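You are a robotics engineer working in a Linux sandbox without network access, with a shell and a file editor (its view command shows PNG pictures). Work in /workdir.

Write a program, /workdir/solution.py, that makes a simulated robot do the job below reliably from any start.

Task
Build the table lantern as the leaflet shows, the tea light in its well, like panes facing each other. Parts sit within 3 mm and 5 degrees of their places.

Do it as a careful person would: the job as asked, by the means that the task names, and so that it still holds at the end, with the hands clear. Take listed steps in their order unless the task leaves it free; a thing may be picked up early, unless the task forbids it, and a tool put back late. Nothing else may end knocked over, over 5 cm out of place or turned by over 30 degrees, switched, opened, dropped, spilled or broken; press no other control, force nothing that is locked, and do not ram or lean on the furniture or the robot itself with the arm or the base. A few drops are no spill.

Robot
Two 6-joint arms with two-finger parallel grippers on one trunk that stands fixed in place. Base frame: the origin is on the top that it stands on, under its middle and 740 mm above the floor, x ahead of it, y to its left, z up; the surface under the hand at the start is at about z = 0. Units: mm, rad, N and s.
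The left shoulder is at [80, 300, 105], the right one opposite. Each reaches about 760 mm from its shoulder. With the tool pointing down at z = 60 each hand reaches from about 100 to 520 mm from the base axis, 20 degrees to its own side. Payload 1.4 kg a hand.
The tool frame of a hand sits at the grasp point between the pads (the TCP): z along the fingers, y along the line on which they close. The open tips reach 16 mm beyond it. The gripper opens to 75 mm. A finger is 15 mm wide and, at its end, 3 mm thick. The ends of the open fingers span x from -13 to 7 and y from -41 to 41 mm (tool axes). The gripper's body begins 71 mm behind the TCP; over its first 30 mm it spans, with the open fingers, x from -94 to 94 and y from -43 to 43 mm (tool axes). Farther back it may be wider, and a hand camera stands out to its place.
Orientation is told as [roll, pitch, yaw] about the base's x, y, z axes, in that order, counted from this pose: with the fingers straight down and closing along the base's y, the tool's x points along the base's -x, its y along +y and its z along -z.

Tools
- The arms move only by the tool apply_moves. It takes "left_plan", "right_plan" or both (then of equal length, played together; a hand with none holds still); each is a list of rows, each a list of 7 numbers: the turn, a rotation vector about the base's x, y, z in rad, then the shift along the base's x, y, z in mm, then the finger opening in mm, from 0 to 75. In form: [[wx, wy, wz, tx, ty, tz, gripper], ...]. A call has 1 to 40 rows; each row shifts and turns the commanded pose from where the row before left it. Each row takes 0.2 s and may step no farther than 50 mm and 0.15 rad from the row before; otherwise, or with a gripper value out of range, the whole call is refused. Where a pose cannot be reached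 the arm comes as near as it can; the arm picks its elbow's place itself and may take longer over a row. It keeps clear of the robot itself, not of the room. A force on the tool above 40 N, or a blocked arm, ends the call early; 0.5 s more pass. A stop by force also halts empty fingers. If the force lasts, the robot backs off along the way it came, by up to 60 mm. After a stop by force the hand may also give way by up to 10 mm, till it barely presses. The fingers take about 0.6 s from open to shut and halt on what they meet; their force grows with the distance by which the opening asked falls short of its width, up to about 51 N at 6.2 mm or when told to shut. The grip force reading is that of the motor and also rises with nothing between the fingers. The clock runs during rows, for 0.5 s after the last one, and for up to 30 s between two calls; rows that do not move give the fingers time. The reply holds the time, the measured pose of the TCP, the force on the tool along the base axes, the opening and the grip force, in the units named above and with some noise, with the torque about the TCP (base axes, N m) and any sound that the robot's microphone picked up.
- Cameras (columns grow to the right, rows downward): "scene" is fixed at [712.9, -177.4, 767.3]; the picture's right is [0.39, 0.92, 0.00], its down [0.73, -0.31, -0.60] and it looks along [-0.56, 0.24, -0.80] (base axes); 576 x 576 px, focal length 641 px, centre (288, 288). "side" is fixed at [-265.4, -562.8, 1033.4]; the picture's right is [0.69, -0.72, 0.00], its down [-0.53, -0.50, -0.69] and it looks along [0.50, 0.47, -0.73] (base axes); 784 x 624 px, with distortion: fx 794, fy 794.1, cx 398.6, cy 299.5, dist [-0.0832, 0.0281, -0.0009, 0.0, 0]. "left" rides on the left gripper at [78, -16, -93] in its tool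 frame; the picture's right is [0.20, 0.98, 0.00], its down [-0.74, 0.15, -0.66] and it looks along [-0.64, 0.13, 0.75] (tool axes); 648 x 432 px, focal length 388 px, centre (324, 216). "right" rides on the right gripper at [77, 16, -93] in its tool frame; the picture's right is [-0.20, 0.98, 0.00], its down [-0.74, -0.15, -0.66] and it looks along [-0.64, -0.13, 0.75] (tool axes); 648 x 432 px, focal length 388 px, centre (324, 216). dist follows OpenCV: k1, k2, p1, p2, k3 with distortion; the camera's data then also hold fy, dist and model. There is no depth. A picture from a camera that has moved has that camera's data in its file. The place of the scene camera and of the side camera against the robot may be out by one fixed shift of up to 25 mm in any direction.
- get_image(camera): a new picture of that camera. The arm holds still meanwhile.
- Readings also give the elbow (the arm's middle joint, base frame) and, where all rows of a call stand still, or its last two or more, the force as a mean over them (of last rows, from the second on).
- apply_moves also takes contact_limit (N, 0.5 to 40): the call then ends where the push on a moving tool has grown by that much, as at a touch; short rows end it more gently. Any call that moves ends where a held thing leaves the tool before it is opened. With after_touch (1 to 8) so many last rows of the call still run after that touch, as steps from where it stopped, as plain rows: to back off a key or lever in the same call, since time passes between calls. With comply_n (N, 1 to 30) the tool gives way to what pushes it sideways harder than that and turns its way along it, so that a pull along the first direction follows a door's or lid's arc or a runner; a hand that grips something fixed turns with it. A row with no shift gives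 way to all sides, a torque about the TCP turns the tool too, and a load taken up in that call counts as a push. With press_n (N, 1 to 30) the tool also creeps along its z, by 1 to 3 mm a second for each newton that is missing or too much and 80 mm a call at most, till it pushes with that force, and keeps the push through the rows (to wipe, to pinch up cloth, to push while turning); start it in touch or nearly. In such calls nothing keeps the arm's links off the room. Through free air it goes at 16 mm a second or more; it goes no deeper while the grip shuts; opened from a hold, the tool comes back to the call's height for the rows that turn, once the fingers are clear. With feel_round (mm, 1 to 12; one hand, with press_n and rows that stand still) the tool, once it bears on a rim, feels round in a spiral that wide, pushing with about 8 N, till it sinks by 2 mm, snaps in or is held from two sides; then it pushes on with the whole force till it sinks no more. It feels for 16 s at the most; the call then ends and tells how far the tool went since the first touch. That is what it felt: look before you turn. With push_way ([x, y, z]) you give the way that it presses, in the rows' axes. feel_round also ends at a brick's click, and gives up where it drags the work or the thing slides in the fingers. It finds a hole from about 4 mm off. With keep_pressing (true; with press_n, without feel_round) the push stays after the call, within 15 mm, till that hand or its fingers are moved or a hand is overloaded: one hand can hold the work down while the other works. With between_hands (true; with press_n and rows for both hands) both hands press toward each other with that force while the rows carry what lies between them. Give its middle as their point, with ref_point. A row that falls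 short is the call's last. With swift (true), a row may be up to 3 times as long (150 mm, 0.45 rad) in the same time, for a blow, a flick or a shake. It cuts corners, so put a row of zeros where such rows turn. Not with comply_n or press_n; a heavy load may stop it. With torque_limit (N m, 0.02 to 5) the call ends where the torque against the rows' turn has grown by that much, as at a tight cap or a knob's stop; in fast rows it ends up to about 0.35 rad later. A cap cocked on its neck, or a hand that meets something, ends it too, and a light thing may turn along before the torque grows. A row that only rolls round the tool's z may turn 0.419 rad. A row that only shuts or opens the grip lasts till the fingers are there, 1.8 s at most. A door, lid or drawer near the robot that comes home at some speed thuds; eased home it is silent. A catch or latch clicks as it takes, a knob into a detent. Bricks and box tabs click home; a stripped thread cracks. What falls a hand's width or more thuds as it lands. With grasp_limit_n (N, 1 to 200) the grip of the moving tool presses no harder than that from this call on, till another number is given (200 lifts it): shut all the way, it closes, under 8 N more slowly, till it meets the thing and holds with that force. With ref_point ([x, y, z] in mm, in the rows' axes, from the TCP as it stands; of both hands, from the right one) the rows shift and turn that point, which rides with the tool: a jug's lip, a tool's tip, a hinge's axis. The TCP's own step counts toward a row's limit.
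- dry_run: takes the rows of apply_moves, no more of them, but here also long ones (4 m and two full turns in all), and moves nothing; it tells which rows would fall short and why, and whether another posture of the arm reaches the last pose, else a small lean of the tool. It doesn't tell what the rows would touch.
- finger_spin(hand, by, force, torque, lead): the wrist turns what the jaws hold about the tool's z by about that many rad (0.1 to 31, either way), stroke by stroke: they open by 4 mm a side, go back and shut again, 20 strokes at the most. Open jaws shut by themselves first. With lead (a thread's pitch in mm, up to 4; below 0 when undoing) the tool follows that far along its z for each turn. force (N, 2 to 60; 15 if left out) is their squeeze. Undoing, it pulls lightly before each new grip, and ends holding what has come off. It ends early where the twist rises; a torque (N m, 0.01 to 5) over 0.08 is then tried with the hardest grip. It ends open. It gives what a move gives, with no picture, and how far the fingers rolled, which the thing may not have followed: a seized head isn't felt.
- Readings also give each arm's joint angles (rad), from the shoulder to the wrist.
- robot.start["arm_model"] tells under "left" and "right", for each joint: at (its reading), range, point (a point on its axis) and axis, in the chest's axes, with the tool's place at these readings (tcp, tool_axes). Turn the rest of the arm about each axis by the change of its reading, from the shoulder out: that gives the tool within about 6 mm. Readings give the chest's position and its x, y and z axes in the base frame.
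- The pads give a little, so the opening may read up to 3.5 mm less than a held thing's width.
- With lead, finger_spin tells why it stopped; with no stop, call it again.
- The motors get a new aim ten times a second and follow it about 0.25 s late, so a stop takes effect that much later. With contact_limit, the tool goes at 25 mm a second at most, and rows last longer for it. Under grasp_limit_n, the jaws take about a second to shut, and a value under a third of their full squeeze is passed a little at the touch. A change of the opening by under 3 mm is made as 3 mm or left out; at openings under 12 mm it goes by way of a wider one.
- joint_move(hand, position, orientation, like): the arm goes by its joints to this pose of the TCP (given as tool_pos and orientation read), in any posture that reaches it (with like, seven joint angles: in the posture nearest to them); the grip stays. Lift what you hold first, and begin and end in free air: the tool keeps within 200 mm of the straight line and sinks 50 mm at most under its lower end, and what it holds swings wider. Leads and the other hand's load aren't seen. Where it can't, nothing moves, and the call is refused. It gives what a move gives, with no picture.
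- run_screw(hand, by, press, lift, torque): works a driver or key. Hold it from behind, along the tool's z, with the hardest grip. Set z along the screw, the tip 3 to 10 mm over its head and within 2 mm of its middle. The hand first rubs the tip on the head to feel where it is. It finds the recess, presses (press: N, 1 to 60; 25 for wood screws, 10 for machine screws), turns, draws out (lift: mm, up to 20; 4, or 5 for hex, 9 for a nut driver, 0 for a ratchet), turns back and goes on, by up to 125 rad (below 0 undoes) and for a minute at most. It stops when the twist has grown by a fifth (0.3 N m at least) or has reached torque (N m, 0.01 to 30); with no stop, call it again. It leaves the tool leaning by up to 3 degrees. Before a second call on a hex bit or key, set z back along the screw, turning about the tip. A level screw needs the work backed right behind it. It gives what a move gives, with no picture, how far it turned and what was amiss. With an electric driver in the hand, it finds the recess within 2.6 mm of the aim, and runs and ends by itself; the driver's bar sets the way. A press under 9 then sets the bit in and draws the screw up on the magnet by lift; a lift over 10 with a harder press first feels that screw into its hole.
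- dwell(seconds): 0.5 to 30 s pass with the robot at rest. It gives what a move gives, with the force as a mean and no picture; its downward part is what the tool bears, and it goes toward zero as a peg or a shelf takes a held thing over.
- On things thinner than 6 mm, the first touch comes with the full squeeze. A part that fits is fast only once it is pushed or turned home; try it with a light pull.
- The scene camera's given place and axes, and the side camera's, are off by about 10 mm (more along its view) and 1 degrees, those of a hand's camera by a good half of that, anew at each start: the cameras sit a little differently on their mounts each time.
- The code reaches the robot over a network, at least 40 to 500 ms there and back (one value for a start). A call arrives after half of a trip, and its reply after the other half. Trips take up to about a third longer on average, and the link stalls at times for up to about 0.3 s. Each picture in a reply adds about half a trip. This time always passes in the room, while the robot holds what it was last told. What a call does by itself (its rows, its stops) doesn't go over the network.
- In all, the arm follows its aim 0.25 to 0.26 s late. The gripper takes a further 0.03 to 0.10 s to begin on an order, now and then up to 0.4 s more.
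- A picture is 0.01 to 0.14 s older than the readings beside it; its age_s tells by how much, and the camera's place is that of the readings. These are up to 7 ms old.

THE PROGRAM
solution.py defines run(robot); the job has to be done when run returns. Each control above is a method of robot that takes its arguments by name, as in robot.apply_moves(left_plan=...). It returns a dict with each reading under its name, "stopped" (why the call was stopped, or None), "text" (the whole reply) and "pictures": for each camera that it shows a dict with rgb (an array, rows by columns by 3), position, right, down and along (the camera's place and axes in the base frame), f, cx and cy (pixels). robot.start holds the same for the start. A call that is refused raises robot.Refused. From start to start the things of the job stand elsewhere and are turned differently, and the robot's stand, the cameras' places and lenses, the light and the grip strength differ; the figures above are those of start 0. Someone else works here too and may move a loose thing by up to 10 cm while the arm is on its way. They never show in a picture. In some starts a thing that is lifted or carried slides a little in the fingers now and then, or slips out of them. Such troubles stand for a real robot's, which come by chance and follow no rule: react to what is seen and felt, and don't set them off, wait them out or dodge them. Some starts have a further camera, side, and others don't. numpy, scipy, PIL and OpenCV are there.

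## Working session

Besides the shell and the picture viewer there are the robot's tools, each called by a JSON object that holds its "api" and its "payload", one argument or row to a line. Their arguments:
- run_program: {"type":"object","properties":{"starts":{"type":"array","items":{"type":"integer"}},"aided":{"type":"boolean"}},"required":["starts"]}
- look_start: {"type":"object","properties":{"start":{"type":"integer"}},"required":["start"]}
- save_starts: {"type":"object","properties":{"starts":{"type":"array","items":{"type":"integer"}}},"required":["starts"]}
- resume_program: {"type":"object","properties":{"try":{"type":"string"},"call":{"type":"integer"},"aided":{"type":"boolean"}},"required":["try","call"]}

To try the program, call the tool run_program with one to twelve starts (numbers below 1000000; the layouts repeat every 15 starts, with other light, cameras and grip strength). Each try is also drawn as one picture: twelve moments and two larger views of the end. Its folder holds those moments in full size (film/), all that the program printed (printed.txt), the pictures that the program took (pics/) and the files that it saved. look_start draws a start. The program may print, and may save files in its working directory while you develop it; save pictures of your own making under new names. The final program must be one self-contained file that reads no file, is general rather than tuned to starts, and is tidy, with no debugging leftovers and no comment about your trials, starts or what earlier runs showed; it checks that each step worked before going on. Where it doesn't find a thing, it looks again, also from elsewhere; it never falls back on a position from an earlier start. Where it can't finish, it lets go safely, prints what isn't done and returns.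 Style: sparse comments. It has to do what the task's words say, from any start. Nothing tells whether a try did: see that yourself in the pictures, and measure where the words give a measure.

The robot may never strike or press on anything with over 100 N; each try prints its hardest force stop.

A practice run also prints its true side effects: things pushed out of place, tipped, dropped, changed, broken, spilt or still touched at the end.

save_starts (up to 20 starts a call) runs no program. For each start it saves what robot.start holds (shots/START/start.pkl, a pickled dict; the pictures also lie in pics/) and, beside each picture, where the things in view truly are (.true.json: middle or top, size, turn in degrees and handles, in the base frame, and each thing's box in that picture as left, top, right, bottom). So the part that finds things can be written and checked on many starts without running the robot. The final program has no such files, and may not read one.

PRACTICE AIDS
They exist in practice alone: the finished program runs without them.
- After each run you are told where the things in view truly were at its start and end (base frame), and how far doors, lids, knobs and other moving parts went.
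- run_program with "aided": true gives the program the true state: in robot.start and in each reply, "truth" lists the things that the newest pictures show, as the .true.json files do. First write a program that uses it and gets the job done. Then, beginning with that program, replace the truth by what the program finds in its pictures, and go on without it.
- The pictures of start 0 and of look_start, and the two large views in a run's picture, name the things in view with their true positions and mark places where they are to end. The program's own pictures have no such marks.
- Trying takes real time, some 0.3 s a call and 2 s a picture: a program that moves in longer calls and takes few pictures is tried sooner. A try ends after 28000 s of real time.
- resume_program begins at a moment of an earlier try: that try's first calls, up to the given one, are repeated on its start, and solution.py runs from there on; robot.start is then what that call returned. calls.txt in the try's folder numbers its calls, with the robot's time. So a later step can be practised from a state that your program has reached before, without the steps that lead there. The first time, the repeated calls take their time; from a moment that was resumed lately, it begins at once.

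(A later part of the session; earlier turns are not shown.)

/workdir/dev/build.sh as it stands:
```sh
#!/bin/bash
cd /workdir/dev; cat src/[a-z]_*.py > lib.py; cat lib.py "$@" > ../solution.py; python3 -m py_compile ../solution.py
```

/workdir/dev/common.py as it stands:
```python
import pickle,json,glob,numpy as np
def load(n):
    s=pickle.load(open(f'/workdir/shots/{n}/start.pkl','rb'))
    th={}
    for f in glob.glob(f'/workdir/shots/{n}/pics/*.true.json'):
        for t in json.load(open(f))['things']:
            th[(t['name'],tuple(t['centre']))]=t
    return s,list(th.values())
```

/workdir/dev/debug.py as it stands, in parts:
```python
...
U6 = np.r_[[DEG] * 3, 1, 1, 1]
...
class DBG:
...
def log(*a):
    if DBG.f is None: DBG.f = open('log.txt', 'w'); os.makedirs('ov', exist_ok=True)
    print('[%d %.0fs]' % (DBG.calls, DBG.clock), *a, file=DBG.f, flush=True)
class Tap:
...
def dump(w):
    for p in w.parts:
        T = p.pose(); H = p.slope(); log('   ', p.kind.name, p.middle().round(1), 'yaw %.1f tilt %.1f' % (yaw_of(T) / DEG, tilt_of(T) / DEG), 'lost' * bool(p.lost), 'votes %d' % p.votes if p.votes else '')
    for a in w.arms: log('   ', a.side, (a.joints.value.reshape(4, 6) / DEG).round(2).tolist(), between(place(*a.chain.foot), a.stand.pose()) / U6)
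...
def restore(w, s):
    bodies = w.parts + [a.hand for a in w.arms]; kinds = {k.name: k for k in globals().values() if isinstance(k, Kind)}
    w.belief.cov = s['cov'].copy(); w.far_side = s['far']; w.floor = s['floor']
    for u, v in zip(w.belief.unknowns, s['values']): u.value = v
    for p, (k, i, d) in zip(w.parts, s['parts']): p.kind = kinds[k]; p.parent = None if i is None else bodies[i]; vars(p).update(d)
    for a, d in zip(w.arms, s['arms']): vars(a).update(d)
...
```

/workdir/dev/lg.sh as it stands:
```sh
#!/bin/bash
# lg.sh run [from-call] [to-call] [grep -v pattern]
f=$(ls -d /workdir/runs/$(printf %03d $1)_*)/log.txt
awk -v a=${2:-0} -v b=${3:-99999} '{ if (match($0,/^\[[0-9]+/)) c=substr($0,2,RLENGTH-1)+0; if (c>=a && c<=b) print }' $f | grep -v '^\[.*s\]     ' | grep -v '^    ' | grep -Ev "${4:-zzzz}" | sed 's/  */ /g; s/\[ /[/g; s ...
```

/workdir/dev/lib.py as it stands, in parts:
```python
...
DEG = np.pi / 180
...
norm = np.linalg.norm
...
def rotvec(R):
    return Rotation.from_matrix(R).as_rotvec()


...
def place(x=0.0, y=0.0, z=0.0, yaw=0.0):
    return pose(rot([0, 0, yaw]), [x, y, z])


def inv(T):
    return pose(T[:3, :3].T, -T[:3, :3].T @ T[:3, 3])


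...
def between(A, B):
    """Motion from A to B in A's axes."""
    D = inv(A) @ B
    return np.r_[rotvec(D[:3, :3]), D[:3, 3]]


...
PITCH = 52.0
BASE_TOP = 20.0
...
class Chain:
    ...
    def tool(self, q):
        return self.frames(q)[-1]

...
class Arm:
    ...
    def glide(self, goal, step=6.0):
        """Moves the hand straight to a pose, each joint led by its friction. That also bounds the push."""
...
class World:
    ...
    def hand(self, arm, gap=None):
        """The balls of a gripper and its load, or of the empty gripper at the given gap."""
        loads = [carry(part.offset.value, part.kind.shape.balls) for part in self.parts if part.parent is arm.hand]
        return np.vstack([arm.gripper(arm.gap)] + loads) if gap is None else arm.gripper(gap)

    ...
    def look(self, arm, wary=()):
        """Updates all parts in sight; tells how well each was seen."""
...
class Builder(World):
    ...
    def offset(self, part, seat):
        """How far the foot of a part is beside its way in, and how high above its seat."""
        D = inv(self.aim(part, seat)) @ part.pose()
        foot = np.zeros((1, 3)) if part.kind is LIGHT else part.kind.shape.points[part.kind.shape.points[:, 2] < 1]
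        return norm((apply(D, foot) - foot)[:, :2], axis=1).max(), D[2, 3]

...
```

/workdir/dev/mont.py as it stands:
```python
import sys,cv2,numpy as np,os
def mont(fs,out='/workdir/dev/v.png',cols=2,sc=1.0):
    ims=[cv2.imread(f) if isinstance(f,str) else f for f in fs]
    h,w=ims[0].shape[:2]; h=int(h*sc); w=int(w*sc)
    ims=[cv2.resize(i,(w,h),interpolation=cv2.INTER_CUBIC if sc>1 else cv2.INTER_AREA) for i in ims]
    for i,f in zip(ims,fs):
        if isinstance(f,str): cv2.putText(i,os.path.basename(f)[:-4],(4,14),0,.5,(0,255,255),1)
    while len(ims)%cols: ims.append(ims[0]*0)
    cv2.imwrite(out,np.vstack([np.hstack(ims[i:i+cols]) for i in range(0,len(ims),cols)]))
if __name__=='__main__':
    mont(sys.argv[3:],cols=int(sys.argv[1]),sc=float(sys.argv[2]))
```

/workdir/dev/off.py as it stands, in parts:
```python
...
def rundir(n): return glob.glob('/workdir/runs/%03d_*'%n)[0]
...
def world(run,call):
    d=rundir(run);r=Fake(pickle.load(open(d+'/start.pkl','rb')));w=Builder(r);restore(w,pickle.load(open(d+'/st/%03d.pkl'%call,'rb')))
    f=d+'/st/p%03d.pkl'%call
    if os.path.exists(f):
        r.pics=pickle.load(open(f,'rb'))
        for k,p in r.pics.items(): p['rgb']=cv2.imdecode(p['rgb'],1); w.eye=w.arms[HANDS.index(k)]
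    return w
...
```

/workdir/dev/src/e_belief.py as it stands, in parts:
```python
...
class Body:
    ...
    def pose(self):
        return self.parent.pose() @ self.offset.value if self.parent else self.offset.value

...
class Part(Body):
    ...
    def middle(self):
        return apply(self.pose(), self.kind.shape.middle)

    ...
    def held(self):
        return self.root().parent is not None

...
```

View /workdir/dev/v.png

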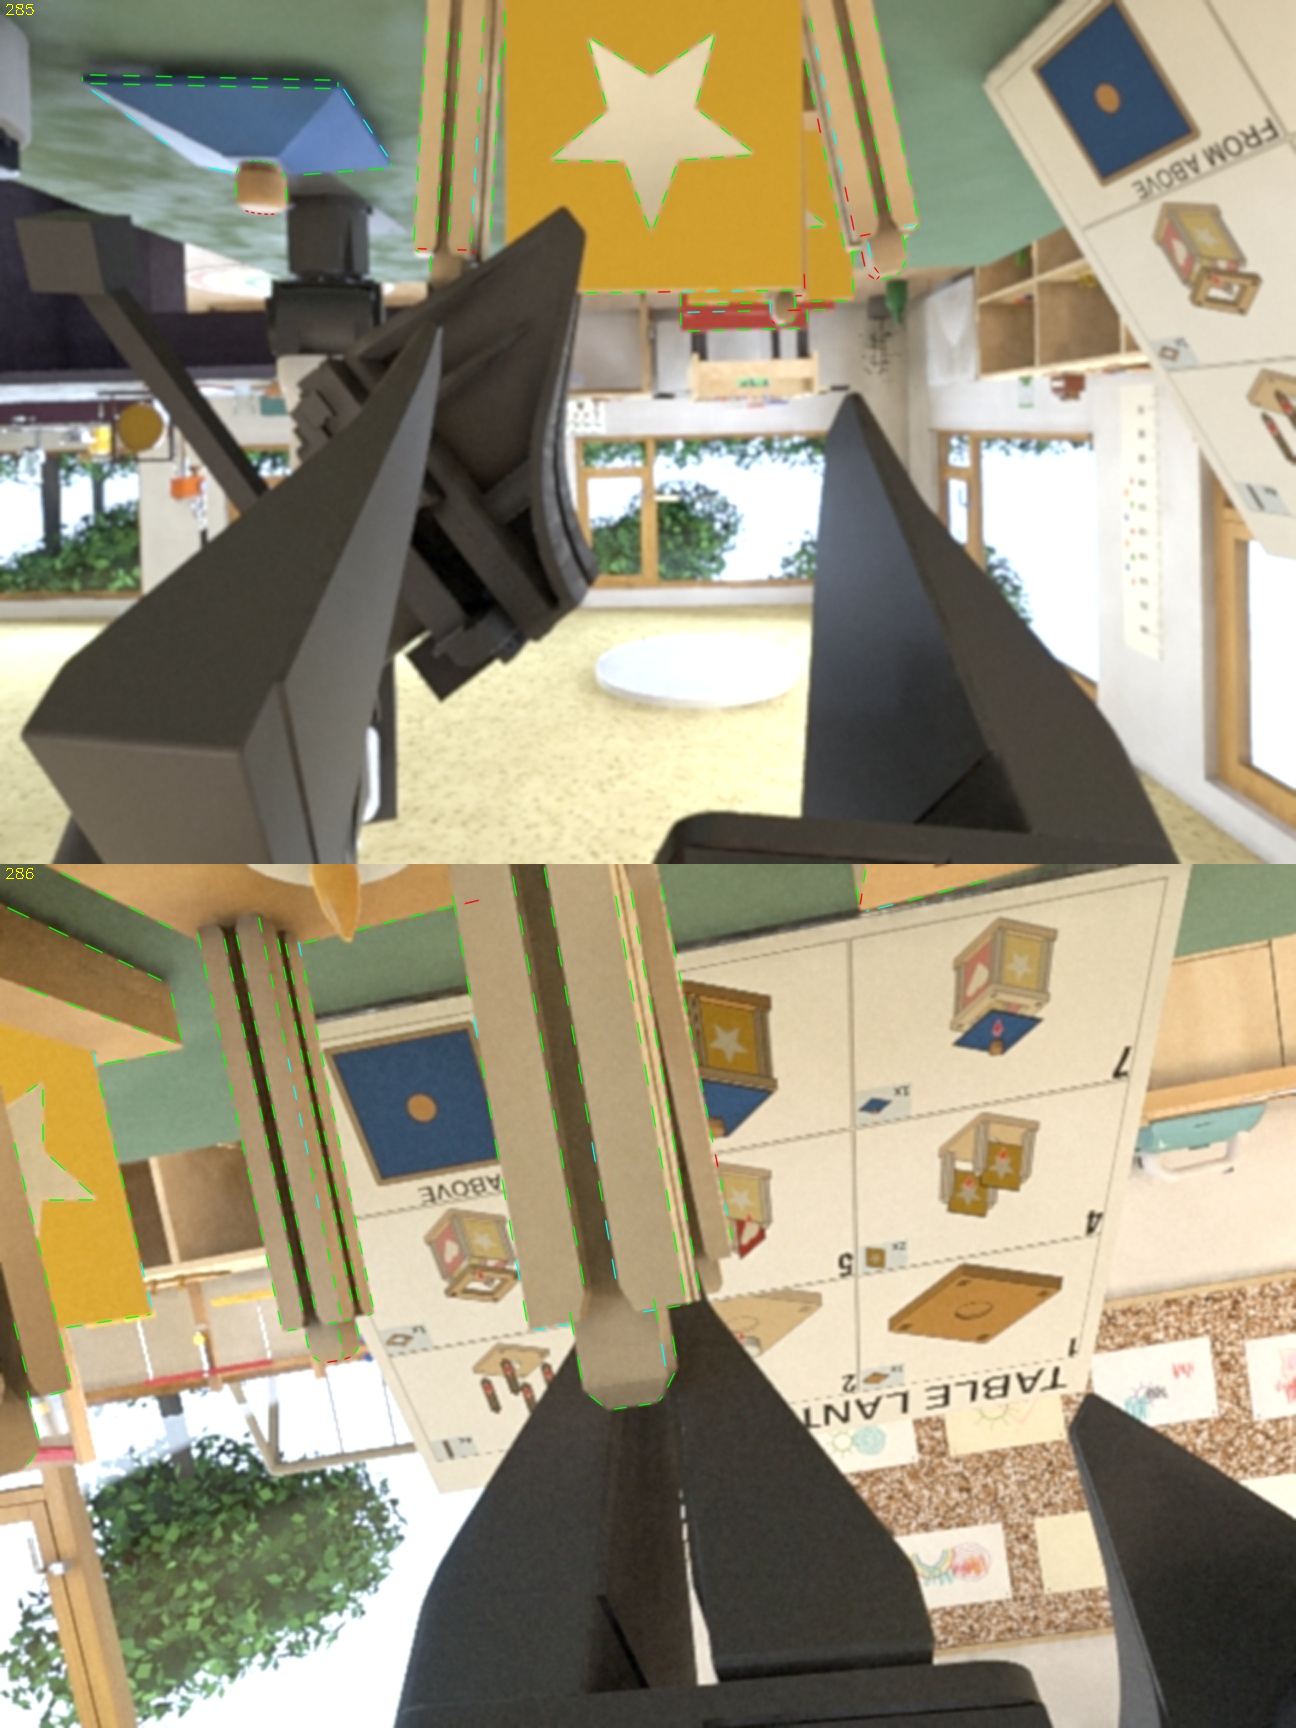

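View /workdir/start0/pics/000_scene.png

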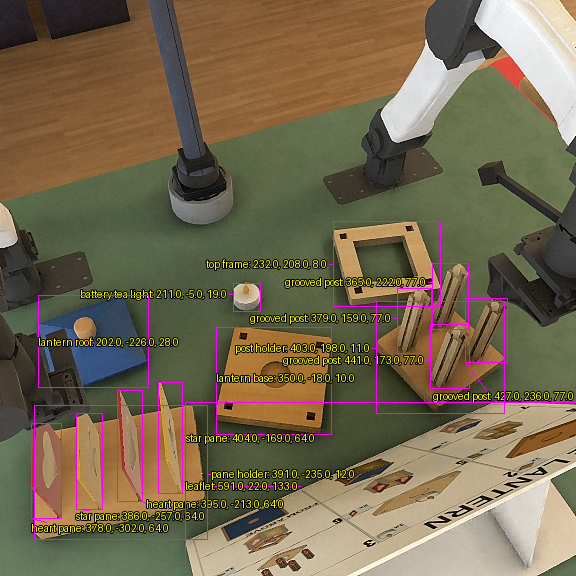

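```bash
cd /workdir/dev && cat > t1.py <<'E'
exec(open('/workdir/dev/off.py').read())
for call in (272,285,286,288):
    w=world(14,call)
    w.look(w.eye)
    print(call)
    for p in w.parts:
        if p.seat is not None or p.held() or p is w.base:
            T=p.pose();print('  ',p.kind.name,p.middle().round(1),'rv',(rotvec(T[:3,:3])/DEG).round(1), 'up',(T[:2,2]/DEG).round(1))
    pk=pickle.load(open(rundir(14)+'/st/p%03d.pkl'%call,'rb'))
    for k,p in pk.items():
        for t in p['truth']: print('    T',t)
    print('hand',w.arms[1].hand.pose().round(2))
E
python3 t1.py 2>&1 | cut -c1-260
```

```text
look left roof 0.65/32; pane h 0.73/14; star p 0.73/76; tea li 0.84/7; post 0.64/35; post 0.72/37; post 0.73/44; star p 0.65/19 
272
   base [321.5  20.6  11. ] rv [-0.  -0.   2.9] up [-0.  0.]
   tea light [320.8  20.8  34.5] rv [ -0.1  -0.  -72.3] up [0.  0.1]
   post [370.8  75.3  74.9] rv [-0.   0.   2.9] up [0. 0.]
   post [375.6 -28.4  74.6] rv [  0.    0.  -86.8] up [-0. -0.]
   post [272.3 -33.6  75. ] rv [ -0.    0.1 -87. ] up [ 0.1 -0. ]
   post [267.1  70.1  74.8] rv [-0.1  0.   3.2] up [0.  0.1]
   star pane [317.8  73.8 194.9] rv [-0.5  0.7  3. ] up [0.7 0.5]
    T {'name': 'lantern base', 'centre': [329.0, 26.0, 10.0], 'size': [132.0, 132.0, 20.0], 'yaw': -87.0, 'tilt': 0, 'foot_top_z': [0.0, 20.0]}
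    T {'name': 'grooved post', 'centre': [383.0, -23.0, 75.0], 'size': [18.0, 18.0, 132.0], 'yaw': -177.0, 'tilt': 0, 'foot_top_z': [9.0, 141.0]}
    T {'name': 'grooved post', 'centre': [280.0, -28.0, 75.0], 'size': [18.0, 18.0, 132.0], 'yaw': -177.0, 'tilt': 0, 'foot_top_z': [9.0, 141.0]}
    T {'name': 'grooved post', 'centre': [274.0, 75.0, 75.0], 'size': [18.0, 18.0, 132.0], 'yaw': -87.0, 'tilt': 0, 'foot_top_z': [9.0, 141.0]}
    T {'name': 'grooved post', 'centre': [378.0, 81.0, 75.0], 'size': [18.0, 18.0, 132.0], 'yaw': -87.0, 'tilt': 0, 'foot_top_z': [9.0, 141.0]}
    T {'name': 'star pane', 'centre': [391.0, -113.0, 64.0], 'size': [92.0, 3.0, 108.0], 'yaw': -1.0, 'tilt': 0, 'foot_top_z': [10.0, 118.0]}
    T {'name': 'heart pane', 'centre': [390.0, -158.0, 64.0], 'size': [92.0, 3.0, 108.0], 'yaw': -1.0, 'tilt': 0, 'foot_top_z': [10.0, 118.0]}
    T {'name': 'star pane', 'centre': [325.0, 80.0, 195.0], 'size': [92.0, 3.0, 108.0], 'yaw': 3.0, 'tilt': 1, 'foot_top_z': [141.0, 250.0]}
    T {'name': 'heart pane', 'centre': [388.0, -248.0, 64.0], 'size': [92.0, 3.0, 108.0], 'yaw': -1.0, 'tilt': 0, 'foot_top_z': [10.0, 118.0]}
    T {'name': 'battery tea light', 'centre': [328.0, 26.0, 34.0], 'size': [38.0, 38.0, 37.0], 'yaw': -144.0, 'tilt': 0, 'foot_top_z': [15.0, 52.0]}
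    T {'name': 'top frame', 'centre': [158.0, 144.0, 8.0], 'size': [132.0, 132.0, 16.0], 'yaw': -99.0, 'tilt': 0, 'foot_top_z': [0.0, 16.0]}
    T {'name': 'lantern roof', 'centre': [103.0, -115.0, 28.0], 'size': [120.0, 120.0, 56.0], 'yaw': -98.0, 'tilt': 0, 'foot_top_z': [0.0, 56.0]}
    T {'name': 'post holder', 'centre': [392.0, 212.0, 11.0], 'size': [120.0, 120.0, 22.0], 'yaw': -82.0, 'tilt': 0, 'foot_top_z': [0.0, 22.0]}
    T {'name': 'leaflet', 'centre': [610.0, 102.0, 133.0], 'size': [420.0, 193.0, 265.0], 'yaw': -92.0, 'tilt': 0, 'foot_top_z': [0.0, 265.0]}
    T {'name': 'pane holder', 'centre': [390.0, -180.0, 12.0], 'size': [190.0, 120.0, 24.0], 'yaw': -91.0, 'tilt': 0, 'foot_top_z': [0.0, 24.0]}
hand [[ -0.62  -0.05   0.78 281.94]
 [ -0.04   1.     0.03  72.41]
 [ -0.78  -0.01  -0.62 237.78]
 [  0.     0.     0.     1.  ]]
look left roof 0.65/31; star p 0.79/40; post 0.71/39; post 0.80/34; heart  0.82/7; star p 0.65/8; !post 0.32/10 
285
   base [321.3  20.8  11.1] rv [-0.  -0.   3.1] up [-0.  0.]
   tea light [320.7  20.9  34.5] rv [ -0.1  -0.  -72.2] up [0.  0.1]
   post [379.7  82.4  76.8] rv [-3.6  9.5  3.6] up [9.3 3.8]
   post [375.6 -28.2  74.6] rv [  0.1   0.  -86.6] up [-0.  -0.1]
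   post [272.3 -33.6  75. ] rv [ -0.    0.1 -86.8] up [ 0.1 -0. ]
   post [262.5  72.8  74.6] rv [-1.9 -4.3  3.9] up [-4.4  1.8]
   star pane [322.1  74.8  88.1] rv [ 0.8 -1.5  2.7] up [-1.4 -0.9]
    T {'name': 'lantern base', 'centre': [330.0, 27.0, 10.0], 'size': [132.0, 132.0, 20.0], 'yaw': -86.0, 'tilt': 0, 'foot_top_z': [0.0, 20.0]}
    T {'name': 'grooved post', 'centre': [385.0, -21.0, 75.0], 'size': [18.0, 18.0, 132.0], 'yaw': -176.0, 'tilt': 0, 'foot_top_z': [9.0, 141.0]}
    T {'name': 'grooved post', 'centre': [281.0, -28.0, 75.0], 'size': [18.0, 18.0, 132.0], 'yaw': -176.0, 'tilt': 0, 'foot_top_z': [9.0, 141.0]}
    T {'name': 'grooved post', 'centre': [269.0, 76.0, 76.0], 'size': [18.0, 18.0, 132.0], 'yaw': -86.0, 'tilt': 5, 'foot_top_z': [9.0, 142.0]}
    T {'name': 'grooved post', 'centre': [388.0, 84.0, 76.0], 'size': [18.0, 18.0, 132.0], 'yaw': -86.0, 'tilt': 10, 'foot_top_z': [9.0, 143.0]}
    T {'name': 'star pane', 'centre': [391.0, -113.0, 64.0], 'size': [92.0, 3.0, 108.0], 'yaw': -1.0, 'tilt': 0, 'foot_top_z': [10.0, 118.0]}
    T {'name': 'heart pane', 'centre': [390.0, -158.0, 64.0], 'size': [92.0, 3.0, 108.0], 'yaw': -1.0, 'tilt': 0, 'foot_top_z': [10.0, 118.0]}
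    T {'name': 'star pane', 'centre': [330.0, 81.0, 89.0], 'size': [92.0, 3.0, 108.0], 'yaw': 3.0, 'tilt': 1, 'foot_top_z': [34.0, 144.0]}
    T {'name': 'heart pane', 'centre': [388.0, -248.0, 64.0], 'size': [92.0, 3.0, 108.0], 'yaw': -1.0, 'tilt': 0, 'foot_top_z': [10.0, 118.0]}
    T {'name': 'battery tea light', 'centre': [329.0, 27.0, 34.0], 'size': [38.0, 38.0, 37.0], 'yaw': -143.0, 'tilt': 0, 'foot_top_z': [15.0, 52.0]}
    T {'name': 'top frame', 'centre': [158.0, 144.0, 8.0], 'size': [132.0, 132.0, 16.0], 'yaw': -99.0, 'tilt': 0, 'foot_top_z': [0.0, 16.0]}
    T {'name': 'lantern roof', 'centre': [103.0, -115.0, 28.0], 'size': [120.0, 120.0, 56.0], 'yaw': -98.0, 'tilt': 0, 'foot_top_z': [0.0, 56.0]}
    T {'name': 'post holder', 'centre': [392.0, 212.0, 11.0], 'size': [120.0, 120.0, 22.0], 'yaw': -82.0, 'tilt': 0, 'foot_top_z': [0.0, 22.0]}
    T {'name': 'pane holder', 'centre': [390.0, -180.0, 12.0], 'size': [190.0, 120.0, 24.0], 'yaw': -91.0, 'tilt': 0, 'foot_top_z': [0.0, 24.0]}
    T {'name': 'leaflet', 'centre': [610.0, 102.0, 133.0], 'size': [420.0, 193.0, 265.0], 'yaw': -92.0, 'tilt': 0, 'foot_top_z': [0.0, 265.0]}
hand [[ -0.59  -0.05   0.8  284.92]
 [ -0.02   1.     0.04  72.6 ]
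 [ -0.8    0.01  -0.59 129.17]
 [  0.     0.     0.     1.  ]]
look right base 0.83/10; post h 0.68/6; pane h 0.93/11; post 0.63/13; post 0.83/98; post 0.72/14; post 0.61/61; star p 0.67/19 
286
   base [321.6  21.6  11. ] rv [-0.  -0.   3.7] up [-0.  0.]
   tea light [321.   21.7  34.5] rv [ -0.1  -0.1 -71.6] up [0.  0.1]
   post [380.4  79.7  76. ] rv [-1.9  9.9  3. ] up [9.8 2.2]
   post [376.5 -26.7  74.7] rv [  0.   0. -86.] up [ 0. -0.]
   post [273.1 -33.4  74.9] rv [  0.    0.1 -86.2] up [ 0. -0.]
   post [259.2  70.8  75.1] rv [-0.3 -3.7  4.6] up [-3.7  0.1]
   star pane [322.2  75.6  88.6] rv [ 0.8 -1.5  2.9] up [-1.5 -0.9]
    T {'name': 'lantern base', 'centre': [330.0, 27.0, 10.0], 'size': [132.0, 132.0, 20.0], 'yaw': -86.0, 'tilt': 0, 'foot_top_z': [0.0, 20.0]}
    T {'name': 'grooved post', 'centre': [385.0, -21.0, 75.0], 'size': [18.0, 18.0, 132.0], 'yaw': -176.0, 'tilt': 0, 'foot_top_z': [9.0, 141.0]}
    T {'name': 'grooved post', 'centre': [281.0, -28.0, 75.0], 'size': [18.0, 18.0, 132.0], 'yaw': -176.0, 'tilt': 0, 'foot_top_z': [9.0, 141.0]}
    T {'name': 'grooved post', 'centre': [269.0, 76.0, 76.0], 'size': [18.0, 18.0, 132.0], 'yaw': -86.0, 'tilt': 5, 'foot_top_z': [9.0, 142.0]}
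    T {'name': 'grooved post', 'centre': [389.0, 85.0, 76.0], 'size': [18.0, 18.0, 132.0], 'yaw': -86.0, 'tilt': 10, 'foot_top_z': [9.0, 143.0]}
    T {'name': 'star pane', 'centre': [391.0, -113.0, 64.0], 'size': [92.0, 3.0, 108.0], 'yaw': -1.0, 'tilt': 0, 'foot_top_z': [10.0, 118.0]}
    T {'name': 'heart pane', 'centre': [390.0, -158.0, 64.0], 'size': [92.0, 3.0, 108.0], 'yaw': -1.0, 'tilt': 0, 'foot_top_z': [10.0, 118.0]}
    T {'name': 'star pane', 'centre': [330.0, 81.0, 89.0], 'size': [92.0, 3.0, 108.0], 'yaw': 3.0, 'tilt': 1, 'foot_top_z': [34.0, 144.0]}
    T {'name': 'heart pane', 'centre': [388.0, -248.0, 64.0], 'size': [92.0, 3.0, 108.0], 'yaw': -1.0, 'tilt': 0, 'foot_top_z': [10.0, 118.0]}
    T {'name': 'battery tea light', 'centre': [329.0, 27.0, 34.0], 'size': [38.0, 38.0, 37.0], 'yaw': -143.0, 'tilt': 0, 'foot_top_z': [15.0, 52.0]}
    T {'name': 'top frame', 'centre': [158.0, 144.0, 8.0], 'size': [132.0, 132.0, 16.0], 'yaw': -99.0, 'tilt': 0, 'foot_top_z': [0.0, 16.0]}
    T {'name': 'lantern roof', 'centre': [103.0, -115.0, 28.0], 'size': [120.0, 120.0, 56.0], 'yaw': -98.0, 'tilt': 0, 'foot_top_z': [0.0, 56.0]}
    T {'name': 'post holder', 'centre': [392.0, 212.0, 11.0], 'size': [120.0, 120.0, 22.0], 'yaw': -82.0, 'tilt': 0, 'foot_top_z': [0.0, 22.0]}
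    T {'name': 'pane holder', 'centre': [390.0, -180.0, 12.0], 'size': [190.0, 120.0, 24.0], 'yaw': -91.0, 'tilt': 0, 'foot_top_z': [0.0, 24.0]}
    T {'name': 'leaflet', 'centre': [610.0, 102.0, 133.0], 'size': [420.0, 193.0, 265.0], 'yaw': -92.0, 'tilt': 0, 'foot_top_z': [0.0, 265.0]}
hand [[ -0.59  -0.05   0.8  284.92]
 [ -0.02   1.     0.05  73.3 ]
 [ -0.8    0.01  -0.59 130.04]
 [  0.     0.     0.     1.  ]]
look left roof 0.64/32; base 0.59/7; pane h 0.76/10; star p 0.70/74; tea li 0.87/7; post 0.62/35; post 0.74/34; post 0.76/41; star p 0.65/19; !post 0.44/7 
288
   base [322.   21.2  11. ] rv [-0.  -0.   3.8] up [-0.  0.]
   tea light [321.5  21.3  34.4] rv [ -0.1  -0.1 -71.4] up [0.  0.1]
   post [369.4  79.9  75.5] rv [-1.7 -0.3  2.3] up [-0.3  1.7]
   post [377.  -27.   74.8] rv [  0.    0.  -85.9] up [ 0. -0.]
   post [273.8 -33.9  74.9] rv [  0.    0.1 -86.1] up [ 0. -0.]
   post [267.4  71.4  73.5] rv [ 0.5 -0.2  6.6] up [-0.2 -0.5]
   star pane [321.2  80.4 189.2] rv [-0.6  0.8  3.9] up [0.8 0.7]
    T {'name': 'lantern base', 'centre': [330.0, 27.0, 10.0], 'size': [132.0, 132.0, 20.0], 'yaw': -86.0, 'tilt': 0, 'foot_top_z': [0.0, 20.0]}
    T {'name': 'grooved post', 'centre': [385.0, -21.0, 75.0], 'size': [18.0, 18.0, 132.0], 'yaw': -176.0, 'tilt': 0, 'foot_top_z': [9.0, 141.0]}
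    T {'name': 'grooved post', 'centre': [282.0, -28.0, 75.0], 'size': [18.0, 18.0, 132.0], 'yaw': -176.0, 'tilt': 0, 'foot_top_z': [9.0, 141.0]}
    T {'name': 'grooved post', 'centre': [274.0, 75.0, 75.0], 'size': [18.0, 18.0, 132.0], 'yaw': -83.0, 'tilt': 0, 'foot_top_z': [9.0, 141.0]}
    T {'name': 'grooved post', 'centre': [378.0, 83.0, 75.0], 'size': [18.0, 18.0, 132.0], 'yaw': -87.0, 'tilt': 0, 'foot_top_z': [9.0, 141.0]}
    T {'name': 'star pane', 'centre': [391.0, -113.0, 64.0], 'size': [92.0, 3.0, 108.0], 'yaw': -1.0, 'tilt': 0, 'foot_top_z': [10.0, 118.0]}
    T {'name': 'heart pane', 'centre': [390.0, -158.0, 64.0], 'size': [92.0, 3.0, 108.0], 'yaw': -1.0, 'tilt': 0, 'foot_top_z': [10.0, 118.0]}
    T {'name': 'star pane', 'centre': [329.0, 86.0, 190.0], 'size': [92.0, 3.0, 108.0], 'yaw': 4.0, 'tilt': 1, 'foot_top_z': [135.0, 244.0]}
    T {'name': 'heart pane', 'centre': [388.0, -248.0, 64.0], 'size': [92.0, 3.0, 108.0], 'yaw': -1.0, 'tilt': 0, 'foot_top_z': [10.0, 118.0]}
    T {'name': 'battery tea light', 'centre': [329.0, 27.0, 34.0], 'size': [38.0, 38.0, 37.0], 'yaw': -143.0, 'tilt': 0, 'foot_top_z': [15.0, 52.0]}
    T {'name': 'top frame', 'centre': [158.0, 144.0, 8.0], 'size': [132.0, 132.0, 16.0], 'yaw': -99.0, 'tilt': 0, 'foot_top_z': [0.0, 16.0]}
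    T {'name': 'lantern roof', 'centre': [103.0, -115.0, 28.0], 'size': [120.0, 120.0, 56.0], 'yaw': -98.0, 'tilt': 0, 'foot_top_z': [0.0, 56.0]}
    T {'name': 'post holder', 'centre': [392.0, 212.0, 11.0], 'size': [120.0, 120.0, 22.0], 'yaw': -82.0, 'tilt': 0, 'foot_top_z': [0.0, 22.0]}
    T {'name': 'leaflet', 'centre': [610.0, 102.0, 133.0], 'size': [420.0, 193.0, 265.0], 'yaw': -92.0, 'tilt': 0, 'foot_top_z': [0.0, 265.0]}
    T {'name': 'pane holder', 'centre': [390.0, -180.0, 12.0], 'size': [190.0, 120.0, 24.0], 'yaw': -91.0, 'tilt': 0, 'foot_top_z': [0.0, 24.0]}
hand [[ -0.62  -0.07   0.78 285.92]
 [ -0.05   1.     0.05  78.56]
 [ -0.78  -0.01  -0.62 232.14]
 [  0.     0.     0.     1.  ]]
```

```bash
cd /workdir/dev && cat >> debug.py <<'E'
def resumed(robot, run, call):
    import glob
    d = glob.glob('/workdir/runs/%03d_*' % run)[0]
    tap = Tap(robot); tap.start = pickle.load(open(d + '/start.pkl', 'rb')); pickle.dump(tap.start, open('start.pkl', 'wb'))
    w = Builder(tap); restore(w, pickle.load(open(d + '/st/%03d.pkl' % (call + 1), 'rb'))); DBG.calls = call
    return w
def truths(*names):
    return [(t['name'][:9], t['centre'], t['yaw'], t['tilt']) for t in DBG.truth or [] if any(n in t['name'] for n in names)]
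E
cat > p7.py <<'E'
def run(robot):
    w = resumed(robot, 14, 272)
    eye, arm = w.arms
    part = next(p for p in w.parts if p.held()); seat = place(0, PITCH, BASE_TOP)
    seat = min(seat @ part.kind.turns, key=lambda s: norm(between(w.base.pose() @ s, part.pose())[:3]))
    w.look(arm)
    for h in (124, 121, 118, 115, 113, 112, 111, 110, 109, 108, 107, 106, 104, 102, 98, 94, 88, 80, 70, 60):
        arm.glide(place(0, 0, h) @ w.base.pose() @ seat @ inv(part.offset.value), 2)
        w.look(eye)
        log('H', h, (between(w.base.pose() @ seat, part.pose()) / U6).round(1), truths('grooved'))
E
./build.sh debug.py p7.py; sed -n 268,278p ../runs/014_start3/calls.txt | cut -c1-200
```

```text
268 373.7 s apply_moves
269 373.8 s get_image
270 374.2 s get_image
271 376.0 s apply_moves
272 376.1 s get_image
273 376.5 s get_image
274 377.5 s apply_moves
275 378.5 s apply_moves
276 379.7 s apply_moves
277 380.7 s apply_moves
278 382.4 s apply_moves
```

{"api": "resume_program", "payload": {
  "try": "014_start3",
  "call": 272,
  "aided": true
}}

```text
start 3: the program ran to its end; ended at 405 s after 41 calls; force stops 0; side effects: lantern pane is still touched; picture: runs/015_start3/film.png
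truly, at the start (base frame, mm): lantern base middle [329.0, 26.0, 10.0], turned -87.0 degrees; grooved post middle [356.0, 239.0, 77.0], turned -82.0 degrees; grooved post middle [365.0, 175.0, 77.0], turned -82.0 degrees; grooved post middle [428.0, 184.0, 77.0], turned -82.0 degrees; grooved post middle [419.0, 248.0, 77.0], turned -82.0 degrees; star pane middle [391.0, -113.0, 64.0], turned -1.0 degrees; heart pane middle [390.0, -158.0, 64.0], turned -1.0 degrees; star pane middle [389.0, -203.0, 64.0], turned -1.0 degrees; heart pane middle [388.0, -248.0, 64.0], turned -1.0 degrees; battery tea light middle [161.0, 7.0, 19.0], turned -81.0 degrees; top frame middle [158.0, 144.0, 8.0], turned -99.0 degrees; lantern roof middle [103.0, -115.0, 28.0], turned -98.0 degrees; pane holder middle [390.0, -180.0, 12.0], turned -91.0 degrees; post holder middle [392.0, 212.0, 11.0], turned -82.0 degrees; leaflet middle [610.0, 102.0, 133.0], turned -92.0 degrees
truly, at the end (base frame, mm): lantern base middle [329.0, 26.0, 10.0], turned -87.0 degrees; grooved post middle [383.0, -23.0, 75.0], turned -177.0 degrees; grooved post middle [280.0, -29.0, 75.0], turned -177.0 degrees; grooved post middle [274.0, 75.0, 75.0], turned -87.0 degrees; grooved post middle [378.0, 81.0, 75.0], turned -86.0 degrees; star pane middle [391.0, -113.0, 64.0], turned -1.0 degrees; heart pane middle [390.0, -158.0, 64.0], turned -1.0 degrees; star pane middle [326.0, 79.0, 135.0], turned 4.0 degrees; heart pane middle [388.0, -248.0, 64.0], turned -1.0 degrees; battery tea light middle [328.0, 26.0, 34.0], turned -144.0 degrees; top frame middle [158.0, 144.0, 8.0], turned -99.0 degrees; lantern roof middle [103.0, -115.0, 28.0], turned -98.0 degrees; post holder middle [392.0,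 212.0, 11.0], turned -82.0 degrees; leaflet middle [610.0, 102.0, 133.0], turned -92.0 degrees; pane holder middle [390.0, -180.0, 12.0], turned -91.0 degrees
```

```bash
cd /workdir/dev && W=260 ./lg.sh 15 0 999 look | sed "s/'grooved p', //g"
```

```text
[274 378s] glide right z 240.5 err [-0.6 1.1 0.3] [-0.2 0.3 0.2] lead [3 -29 27 -21 18 5] F [1.2, 4.0, 2.2] gap 2.2
[275 378s] H 124 [-0.1 0.4 0.1 -0.8 0.9 124 ] [([383.0, -23.0, 75.0], -177.0, 0), ([280.0, -28.0, 75.0], -177.0, 0), ([274.0, 75.0, 75.0], -87.0, 0), ([378.0, 81.0, 75.0], -87.0, 0)]
[276 379s] glide right z 239.1 err [-0.3 -0.5 1.8] [0.2 0.1 0 ] lead [3 -20 15 -14 16 3] F [1.6, 4.7, 2.8] gap 2.2
[277 379s] H 121 [0.3 0.2 -0.1 -0.9 0.1 122.8] [([383.0, -23.0, 75.0], -177.0, 0), ([280.0, -28.0, 75.0], -177.0, 0), ([274.0, 75.0, 75.0], -87.0, 0), ([378.0, 81.0, 75.0], -87.0, 0)]
[278 380s] glide right z 235.5 err [-0.5 -0.4 1.1] [0.3 0.2 0.2] lead [6 -12 5 -6 19 0] F [0.6, 5.9, 4.3] gap 2.2
[279 380s] H 118 [0.4 0.1 0.1 -0.7 0.3 118.9] [([383.0, -23.0, 75.0], -177.0, 0), ([280.0, -28.0, 75.0], -177.0, 0), ([274.0, 75.0, 75.0], -87.0, 0), ([378.0, 81.0, 75.0], -87.0, 0)]
[280 382s] glide right z 228.0 err [0.2 -0.1 -3.4] [-0.5 0.2 -0.1] lead [2 1 0 -7 13 0] F [0.5, -3.3, -1.3] gap 2.2
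[281 382s] H 115 [-0.4 0.3 -0.2 -0.5 -1.1 111.6] [([383.0, -23.0, 75.0], -177.0, 0), ([280.0, -28.0, 75.0], -177.0, 0), ([274.0, 75.0, 75.0], -87.0, 0), ([378.0, 81.0, 75.0], -87.0, 0)]
[282 383s] glide right z 227.1 err [-0.2 0.6 -2.3] [-0.4 0.1 -0.1] lead [2 -15 8 -14 10 -8] F [1.3, 1.9, 0.8] gap 2.2
[283 383s] H 113 [-0.3 0.1 -0.2 -0.1 -0.1 110.6] [([383.0, -23.0, 75.0], -177.0, 0), ([280.0, -28.0, 75.0], -177.0, 0), ([274.0, 75.0, 75.0], -87.0, 0), ([378.0, 81.0, 75.0], -87.0, 0)]
[284 385s] glide right z 226.7 err [-0.8 1.1 -1.8] [-0 0.3 0.3] lead [0 -14 3 -4 3 -4] F [1.2, 7.4, 2.4] gap 2.2
[285 385s] H 112 [0.1 0.2 0.2 -1 1.2 110.2] [([383.0, -23.0, 75.0], -177.0, 0), ([280.0, -28.0, 75.0], -177.0, 0), ([274.0, 75.0, 75.0], -87.0, 0), ([378.0, 81.0, 75.0], -87.0, 0)]
[286 386s] glide right z 226.9 err [-1.1 -0.3 -0.7] [-0.1 0.3 0.2] lead [-1 -12 -0 2 9 4] F [2.0, 7.5, 3.4] gap 2.2
[287 386s] H 111 [-0 0.4 0.1 -1.7 -0.4 109.9] [([383.0, -23.0, 75.0], -177.0, 0), ([280.0, -29.0, 75.0], -177.0, 0), ([274.0, 75.0, 75.0], -87.0, 0), ([378.0, 81.0, 75.0], -87.0, 0)]
[288 387s] glide right z 226.4 err [-0.5 0.2 -0.2] [-0.1 0.3 0.3] lead [1 -13 6 -5 15 1] F [0.7, 4.4, 1.8] gap 2.2
[289 387s] H 110 [-0.1 0.2 0.2 -0.9 0.3 109.7] [([383.0, -23.0, 75.0], -177.0, 0), ([280.0, -29.0, 75.0], -177.0, 0), ([274.0, 75.0, 75.0], -87.0, 0), ([378.0, 81.0, 75.0], -87.0, 0)]
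[290 388s] glide right z 225.1 err [0.1 -0.2 -0.6] [-0.1 0 0 ] lead [1 -12 1 -2 13 4] F [0.7, 6.0, 3.2] gap 2.2
[291 388s] H 109 [-0 0 0 -0.2 -0.2 108.6] [([383.0, -23.0, 75.0], -177.0, 0), ([280.0, -29.0, 75.0], -177.0, 0), ([274.0, 75.0, 75.0], -87.0, 0), ([378.0, 81.0, 75.0], -87.0, 0)]
[292 389s] glide right z 220.1 err [0.2 0.6 -4.5] [-0.3 0.1 0.1] lead [0 -4 -15 11 3 4] F [0.6, 6.2, 3.6] gap 2.2
[293 389s] H 108 [-0.2 0.1 0 -0.1 0.2 103.4] [([383.0, -23.0, 75.0], -177.0, 0), ([280.0, -29.0, 75.0], -177.0, 0), ([274.0, 75.0, 75.0], -87.0, 0), ([378.0, 81.0, 75.0], -87.0, 0)]
[294 391s] glide right z 220.7 err [-0.2 -0.4 -2.9] [-0.3 0.1 0 ] lead [-0 -5 -22 15 4 3] F [0.4, 1.7, -1.8] gap 2.2
[295 391s] H 107 [-0.3 0.1 0 -0.5 -0.8 103.8] [([383.0, -23.0, 75.0], -177.0, 0), ([280.0, -29.0, 75.0], -177.0, 0), ([274.0, 75.0, 75.0], -87.0, 0), ([378.0, 81.0, 75.0], -87.0, 0)]
[296 392s] glide right z 222.9 err [-0.8 -1.1 0.2] [-0.3 0.3 0 ] lead [1 -8 -3 -1 5 0] F [-0.5, -1.3, -2.8] gap 2.2
[297 392s] H 106 [-0.2 0.3 0 -1.1 -1.1 106.4] [([383.0, -23.0, 75.0], -177.0, 0), ([280.0, -29.0, 75.0], -177.0, 0), ([274.0, 74.0, 75.0], -87.0, 1), ([378.0, 81.0, 75.0], -86.0, 0)]
[298 393s] glide right z 219.7 err [-0.1 0 -0.9] [-0.3 0.3 0 ] lead [1 -14 10 -11 9 -3] F [0.2, 4.0, 1.9] gap 2.2
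[299 393s] H 104 [-0.3 0.3 0 -0.7 -0.4 103 ] [([383.0, -23.0, 75.0], -177.0, 0), ([280.0, -29.0, 75.0], -177.0, 0), ([274.0, 75.0, 75.0], -87.0, 0), ([378.0, 81.0, 75.0], -86.0, 0)]
[300 394s] glide right z 217.0 err [0.2 -0 -1.6] [-0 -0 0.2] lead [-0 -9 -4 3 9 3] F [1.2, 4.8, 1.7] gap 2.2
[301 394s] H 102 [-0 -0 0.2 0.1 0.3 100.2] [([383.0, -23.0, 75.0], -177.0, 0), ([280.0, -29.0, 75.0], -177.0, 0), ([274.0, 75.0, 75.0], -87.0, 0), ([378.0, 81.0, 75.0], -86.0, 0)]
[302 396s] glide right z 215.8 err [-0.1 -0.1 1.1] [-0 0 0.1] lead [-0 -9 8 -6 10 5] F [0.0, 2.6, 1.8] gap 2.2
[303 396s] H 98 [-0 0 0.1 -0.3 -0.1 99.2] [([383.0, -23.0, 75.0], -177.0, 0), ([280.0, -29.0, 75.0], -177.0, 0), ([274.0, 75.0, 75.0], -87.0, 0), ([378.0, 81.0, 75.0], -86.0, 0)]
[304 397s] glide right z 208.7 err [-0.2 -0 -1.8] [-0.4 0.2 0.1] lead [0 -12 7 -8 13 8] F [0.7, 5.1, 3.2] gap 2.2
[305 397s] H 94 [-0.4 0.2 0.1 -0.5 -0.5 92.1] [([383.0, -23.0, 75.0], -177.0, 0), ([280.0, -29.0, 75.0], -177.0, 0), ([274.0, 74.0, 75.0], -87.0, 0), ([378.0, 81.0, 75.0], -86.0, 0)]
[306 399s] glide right z 202.8 err [0.5 0.5 -1.8] [-0 -0.1 -0.1] lead [-1 -13 1 -1 10 6] F [1.9, 6.5, 4.1] gap 2.2
[307 399s] H 88 [-0 -0 -0.1 0.4 0.4 86.1] [([383.0, -23.0, 75.0], -177.0, 0), ([280.0, -29.0, 75.0], -177.0, 0), ([274.0, 75.0, 75.0], -87.0, 0), ([378.0, 81.0, 75.0], -86.0, 0)]
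[308 401s] glide right z 196.4 err [-0.6 -0.6 -0.2] [-0.3 0.2 0.1] lead [0 -15 7 -11 0 -3] F [0.2, 4.7, 2.6] gap 2.2
[309 401s] H 80 [-0.3 0.3 0 -1.1 -1.1 79.4] [([383.0, -23.0, 75.0], -177.0, 0), ([280.0, -29.0, 75.0], -177.0, 0), ([274.0, 74.0, 75.0], -87.0, 1), ([378.0, 81.0, 75.0], -86.0, 0)]
[310 403s] glide right z 188.5 err [0.4 1.3 1.9] [0.2 0 -0 ] lead [-0 -20 21 -17 5 -4] F [-0.4, 4.1, 2.1] gap 2.2
[311 403s] H 70 [0.2 0 -0 0.1 1.7 71.9] [([383.0, -23.0, 75.0], -177.0, 0), ([280.0, -29.0, 75.0], -177.0, 0), ([274.0, 75.0, 75.0], -87.0, 1), ([378.0, 82.0, 75.0], -86.0, 1)]
[312 405s] glide right z 177.5 err [-0.3 -0.2 0.9] [0.3 -0 0.2] lead [1 -13 3 -3 7 1] F [-0.1, 4.3, 1.3] gap 2.2
[313 405s] H 60 [0.3 -0.1 0.2 0.1 0.6 61.2] [([383.0, -23.0, 75.0], -177.0, 0), ([280.0, -29.0, 75.0], -177.0, 0), ([274.0, 75.0, 75.0], -87.0, 0), ([378.0, 81.0, 75.0], -86.0, 0)]
```

```bash
cd /workdir/dev && cat > p7.py <<'E'
def run(robot):
    w = resumed(robot, 14, 272); DBG.calls = 277
    eye, arm = w.arms
    part = next(p for p in w.parts if p.held()); seat = place(0, PITCH, BASE_TOP)
    seat = min(seat @ part.kind.turns, key=lambda s: norm(between(w.base.pose() @ s, part.pose())[:3]))
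    w.look(arm)
    arm.command = arm.chain.tool(arm.q + np.array([3, -12, -8, 2, 11, 4]) * 1e-3)
    for h in (None, 99, 95, 90, 85):
        if h: arm.glide(place(0, 0, h) @ w.base.pose() @ seat @ inv(part.offset.value), 4)
        w.look(eye, w.parts)
        log('H', h, (between(w.base.pose() @ seat, part.pose()) / U6).round(1), truths('grooved'))
E
./build.sh debug.py p7.py
```

```text
(no output)
```

{"api": "resume_program", "payload": {
  "try": "014_start3",
  "call": 277,
  "aided": true
}}

```text
start 3: the program ran to its end; ended at 387 s after 10 calls; force stops 0; side effects: lantern pane is still touched; picture: runs/016_start3/film.png
truly, at the start (base frame, mm): lantern base middle [329.0, 26.0, 10.0], turned -87.0 degrees; grooved post middle [356.0, 239.0, 77.0], turned -82.0 degrees; grooved post middle [365.0, 175.0, 77.0], turned -82.0 degrees; grooved post middle [428.0, 184.0, 77.0], turned -82.0 degrees; grooved post middle [419.0, 248.0, 77.0], turned -82.0 degrees; star pane middle [391.0, -113.0, 64.0], turned -1.0 degrees; heart pane middle [390.0, -158.0, 64.0], turned -1.0 degrees; star pane middle [389.0, -203.0, 64.0], turned -1.0 degrees; heart pane middle [388.0, -248.0, 64.0], turned -1.0 degrees; battery tea light middle [161.0, 7.0, 19.0], turned -81.0 degrees; top frame middle [158.0, 144.0, 8.0], turned -99.0 degrees; lantern roof middle [103.0, -115.0, 28.0], turned -98.0 degrees; pane holder middle [390.0, -180.0, 12.0], turned -91.0 degrees; post holder middle [392.0, 212.0, 11.0], turned -82.0 degrees; leaflet middle [610.0, 102.0, 133.0], turned -92.0 degrees
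truly, at the end (base frame, mm): lantern base middle [329.0, 26.0, 10.0], turned -87.0 degrees; grooved post middle [383.0, -23.0, 75.0], turned -177.0 degrees; grooved post middle [280.0, -28.0, 75.0], turned -177.0 degrees; grooved post middle [274.0, 75.0, 75.0], turned -87.0 degrees; grooved post middle [378.0, 80.0, 75.0], turned -87.0 degrees; star pane middle [391.0, -113.0, 64.0], turned -1.0 degrees; heart pane middle [390.0, -158.0, 64.0], turned -1.0 degrees; star pane middle [326.0, 77.0, 159.0], turned 3.0 degrees; heart pane middle [388.0, -248.0, 64.0], turned -1.0 degrees; battery tea light middle [328.0, 26.0, 34.0], turned -144.0 degrees; top frame middle [158.0, 144.0, 8.0], turned -99.0 degrees; lantern roof middle [103.0, -115.0, 28.0], turned -98.0 degrees; post holder middle [392.0, 212.0, 11.0], turned -82.0 degrees; leaflet middle [610.0, 102.0, 133.0], turned -92.0 degrees; pane holder middle [390.0, -180.0, 12.0], turned -91.0 degrees
```

```bash
cd /workdir/dev && W=260 ./lg.sh 16 0 999 | sed "s/'grooved p', //g"; python3 mont.py 1 1 ../runs/016_start3/ov/279.jpg ../runs/016_start3/ov/278.jpg
```

```text
[278 0s] look right star p 0.70/31; post 0.77/29; star p 0.87/13 
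[279 0s] look left roof 0.64/32; pane h 0.74/14; star p 0.72/72; tea li 0.84/7; post 0.64/34; post 0.75/28; post 0.75/41; star p 0.63/15; !post 0.51/13 
[279 0s] H None [-0.6 0.5 0.1 -0.9 -0.1 103.1] [([383.0, -23.0, 75.0], -177.0, 0), ([280.0, -28.0, 75.0], -177.0, 0), ([274.0, 75.0, 75.0], -87.0, 0), ([378.0, 81.0, 75.0], -87.0, 0)]
[280 382s] glide right z 214.3 err [-0.6 -0.7 -1 ] [-0.3 0.3 0 ] lead [3 -14 5 -10 13 0] F [1.1, 3.9, 1.9] gap 2.2
[281 382s] look left roof 0.64/32; pane h 0.76/13; star p 0.75/70; tea li 0.82/7; post 0.62/33; post 0.72/25; post 0.76/40; star p 0.61/13 
[281 382s] H 99 [-0.3 0.2 -0 -1 -1 97.8] [([383.0, -23.0, 75.0], -177.0, 0), ([280.0, -28.0, 75.0], -177.0, 0), ([274.0, 75.0, 75.0], -87.0, 0), ([378.0, 81.0, 75.0], -87.0, 0)]
[282 384s] glide right z 211.1 err [-0.3 0.5 -0.3] [0 0 0.1] lead [1 -15 5 -9 13 -3] F [1.4, 3.8, 2.6] gap 2.2
[283 384s] look left roof 0.64/32; pane h 0.74/13; star p 0.74/70; tea li 0.84/7; post 0.65/32; post 0.70/22; post 0.74/40; star p 0.63/12; !post 0.46/11 
[283 384s] H 95 [0.1 0.1 -0 -0.4 0.6 94.7] [([383.0, -23.0, 75.0], -177.0, 0), ([280.0, -28.0, 75.0], -177.0, 0), ([274.0, 75.0, 75.0], -87.0, 0), ([378.0, 81.0, 75.0], -87.0, 0)]
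[284 385s] glide right z 207.3 err [-0.5 0.6 1 ] [0.1 0.1 0.1] lead [2 -16 11 -12 14 -3] F [1.4, 8.5, 4.2] gap 2.2
[285 385s] look left roof 0.64/32; pane h 0.74/12; star p 0.75/68; tea li 0.83/7; post 0.67/31; post 0.72/21; post 0.75/39; star p 0.61/11; !post 0.41/10 
[285 385s] H 90 [0.1 0 0.1 -0.4 0.8 90.6] [([383.0, -23.0, 75.0], -177.0, 0), ([280.0, -28.0, 75.0], -177.0, 0), ([274.0, 75.0, 75.0], -87.0, 0), ([378.0, 81.0, 75.0], -87.0, 0)]
[286 387s] glide right z 200.8 err [-0.4 -0.9 -0.6] [-0.1 0 0.2] lead [-1 -11 1 -5 13 2] F [-0.8, -5.2, -4.6] gap 2.2
[287 387s] look left roof 0.64/32; pane h 0.72/11; star p 0.71/67; tea li 0.82/7; post 0.63/32; post 0.69/17; post 0.77/39; star p 0.67/8; !post 0.42/8 
[287 387s] H 85 [-0.1 -0 0.2 -0.7 -0.9 84.7] [([383.0, -23.0, 75.0], -177.0, 0), ([280.0, -28.0, 75.0], -177.0, 0), ([274.0, 75.0, 75.0], -87.0, 1), ([378.0, 80.0, 75.0], -87.0, 0)]
```

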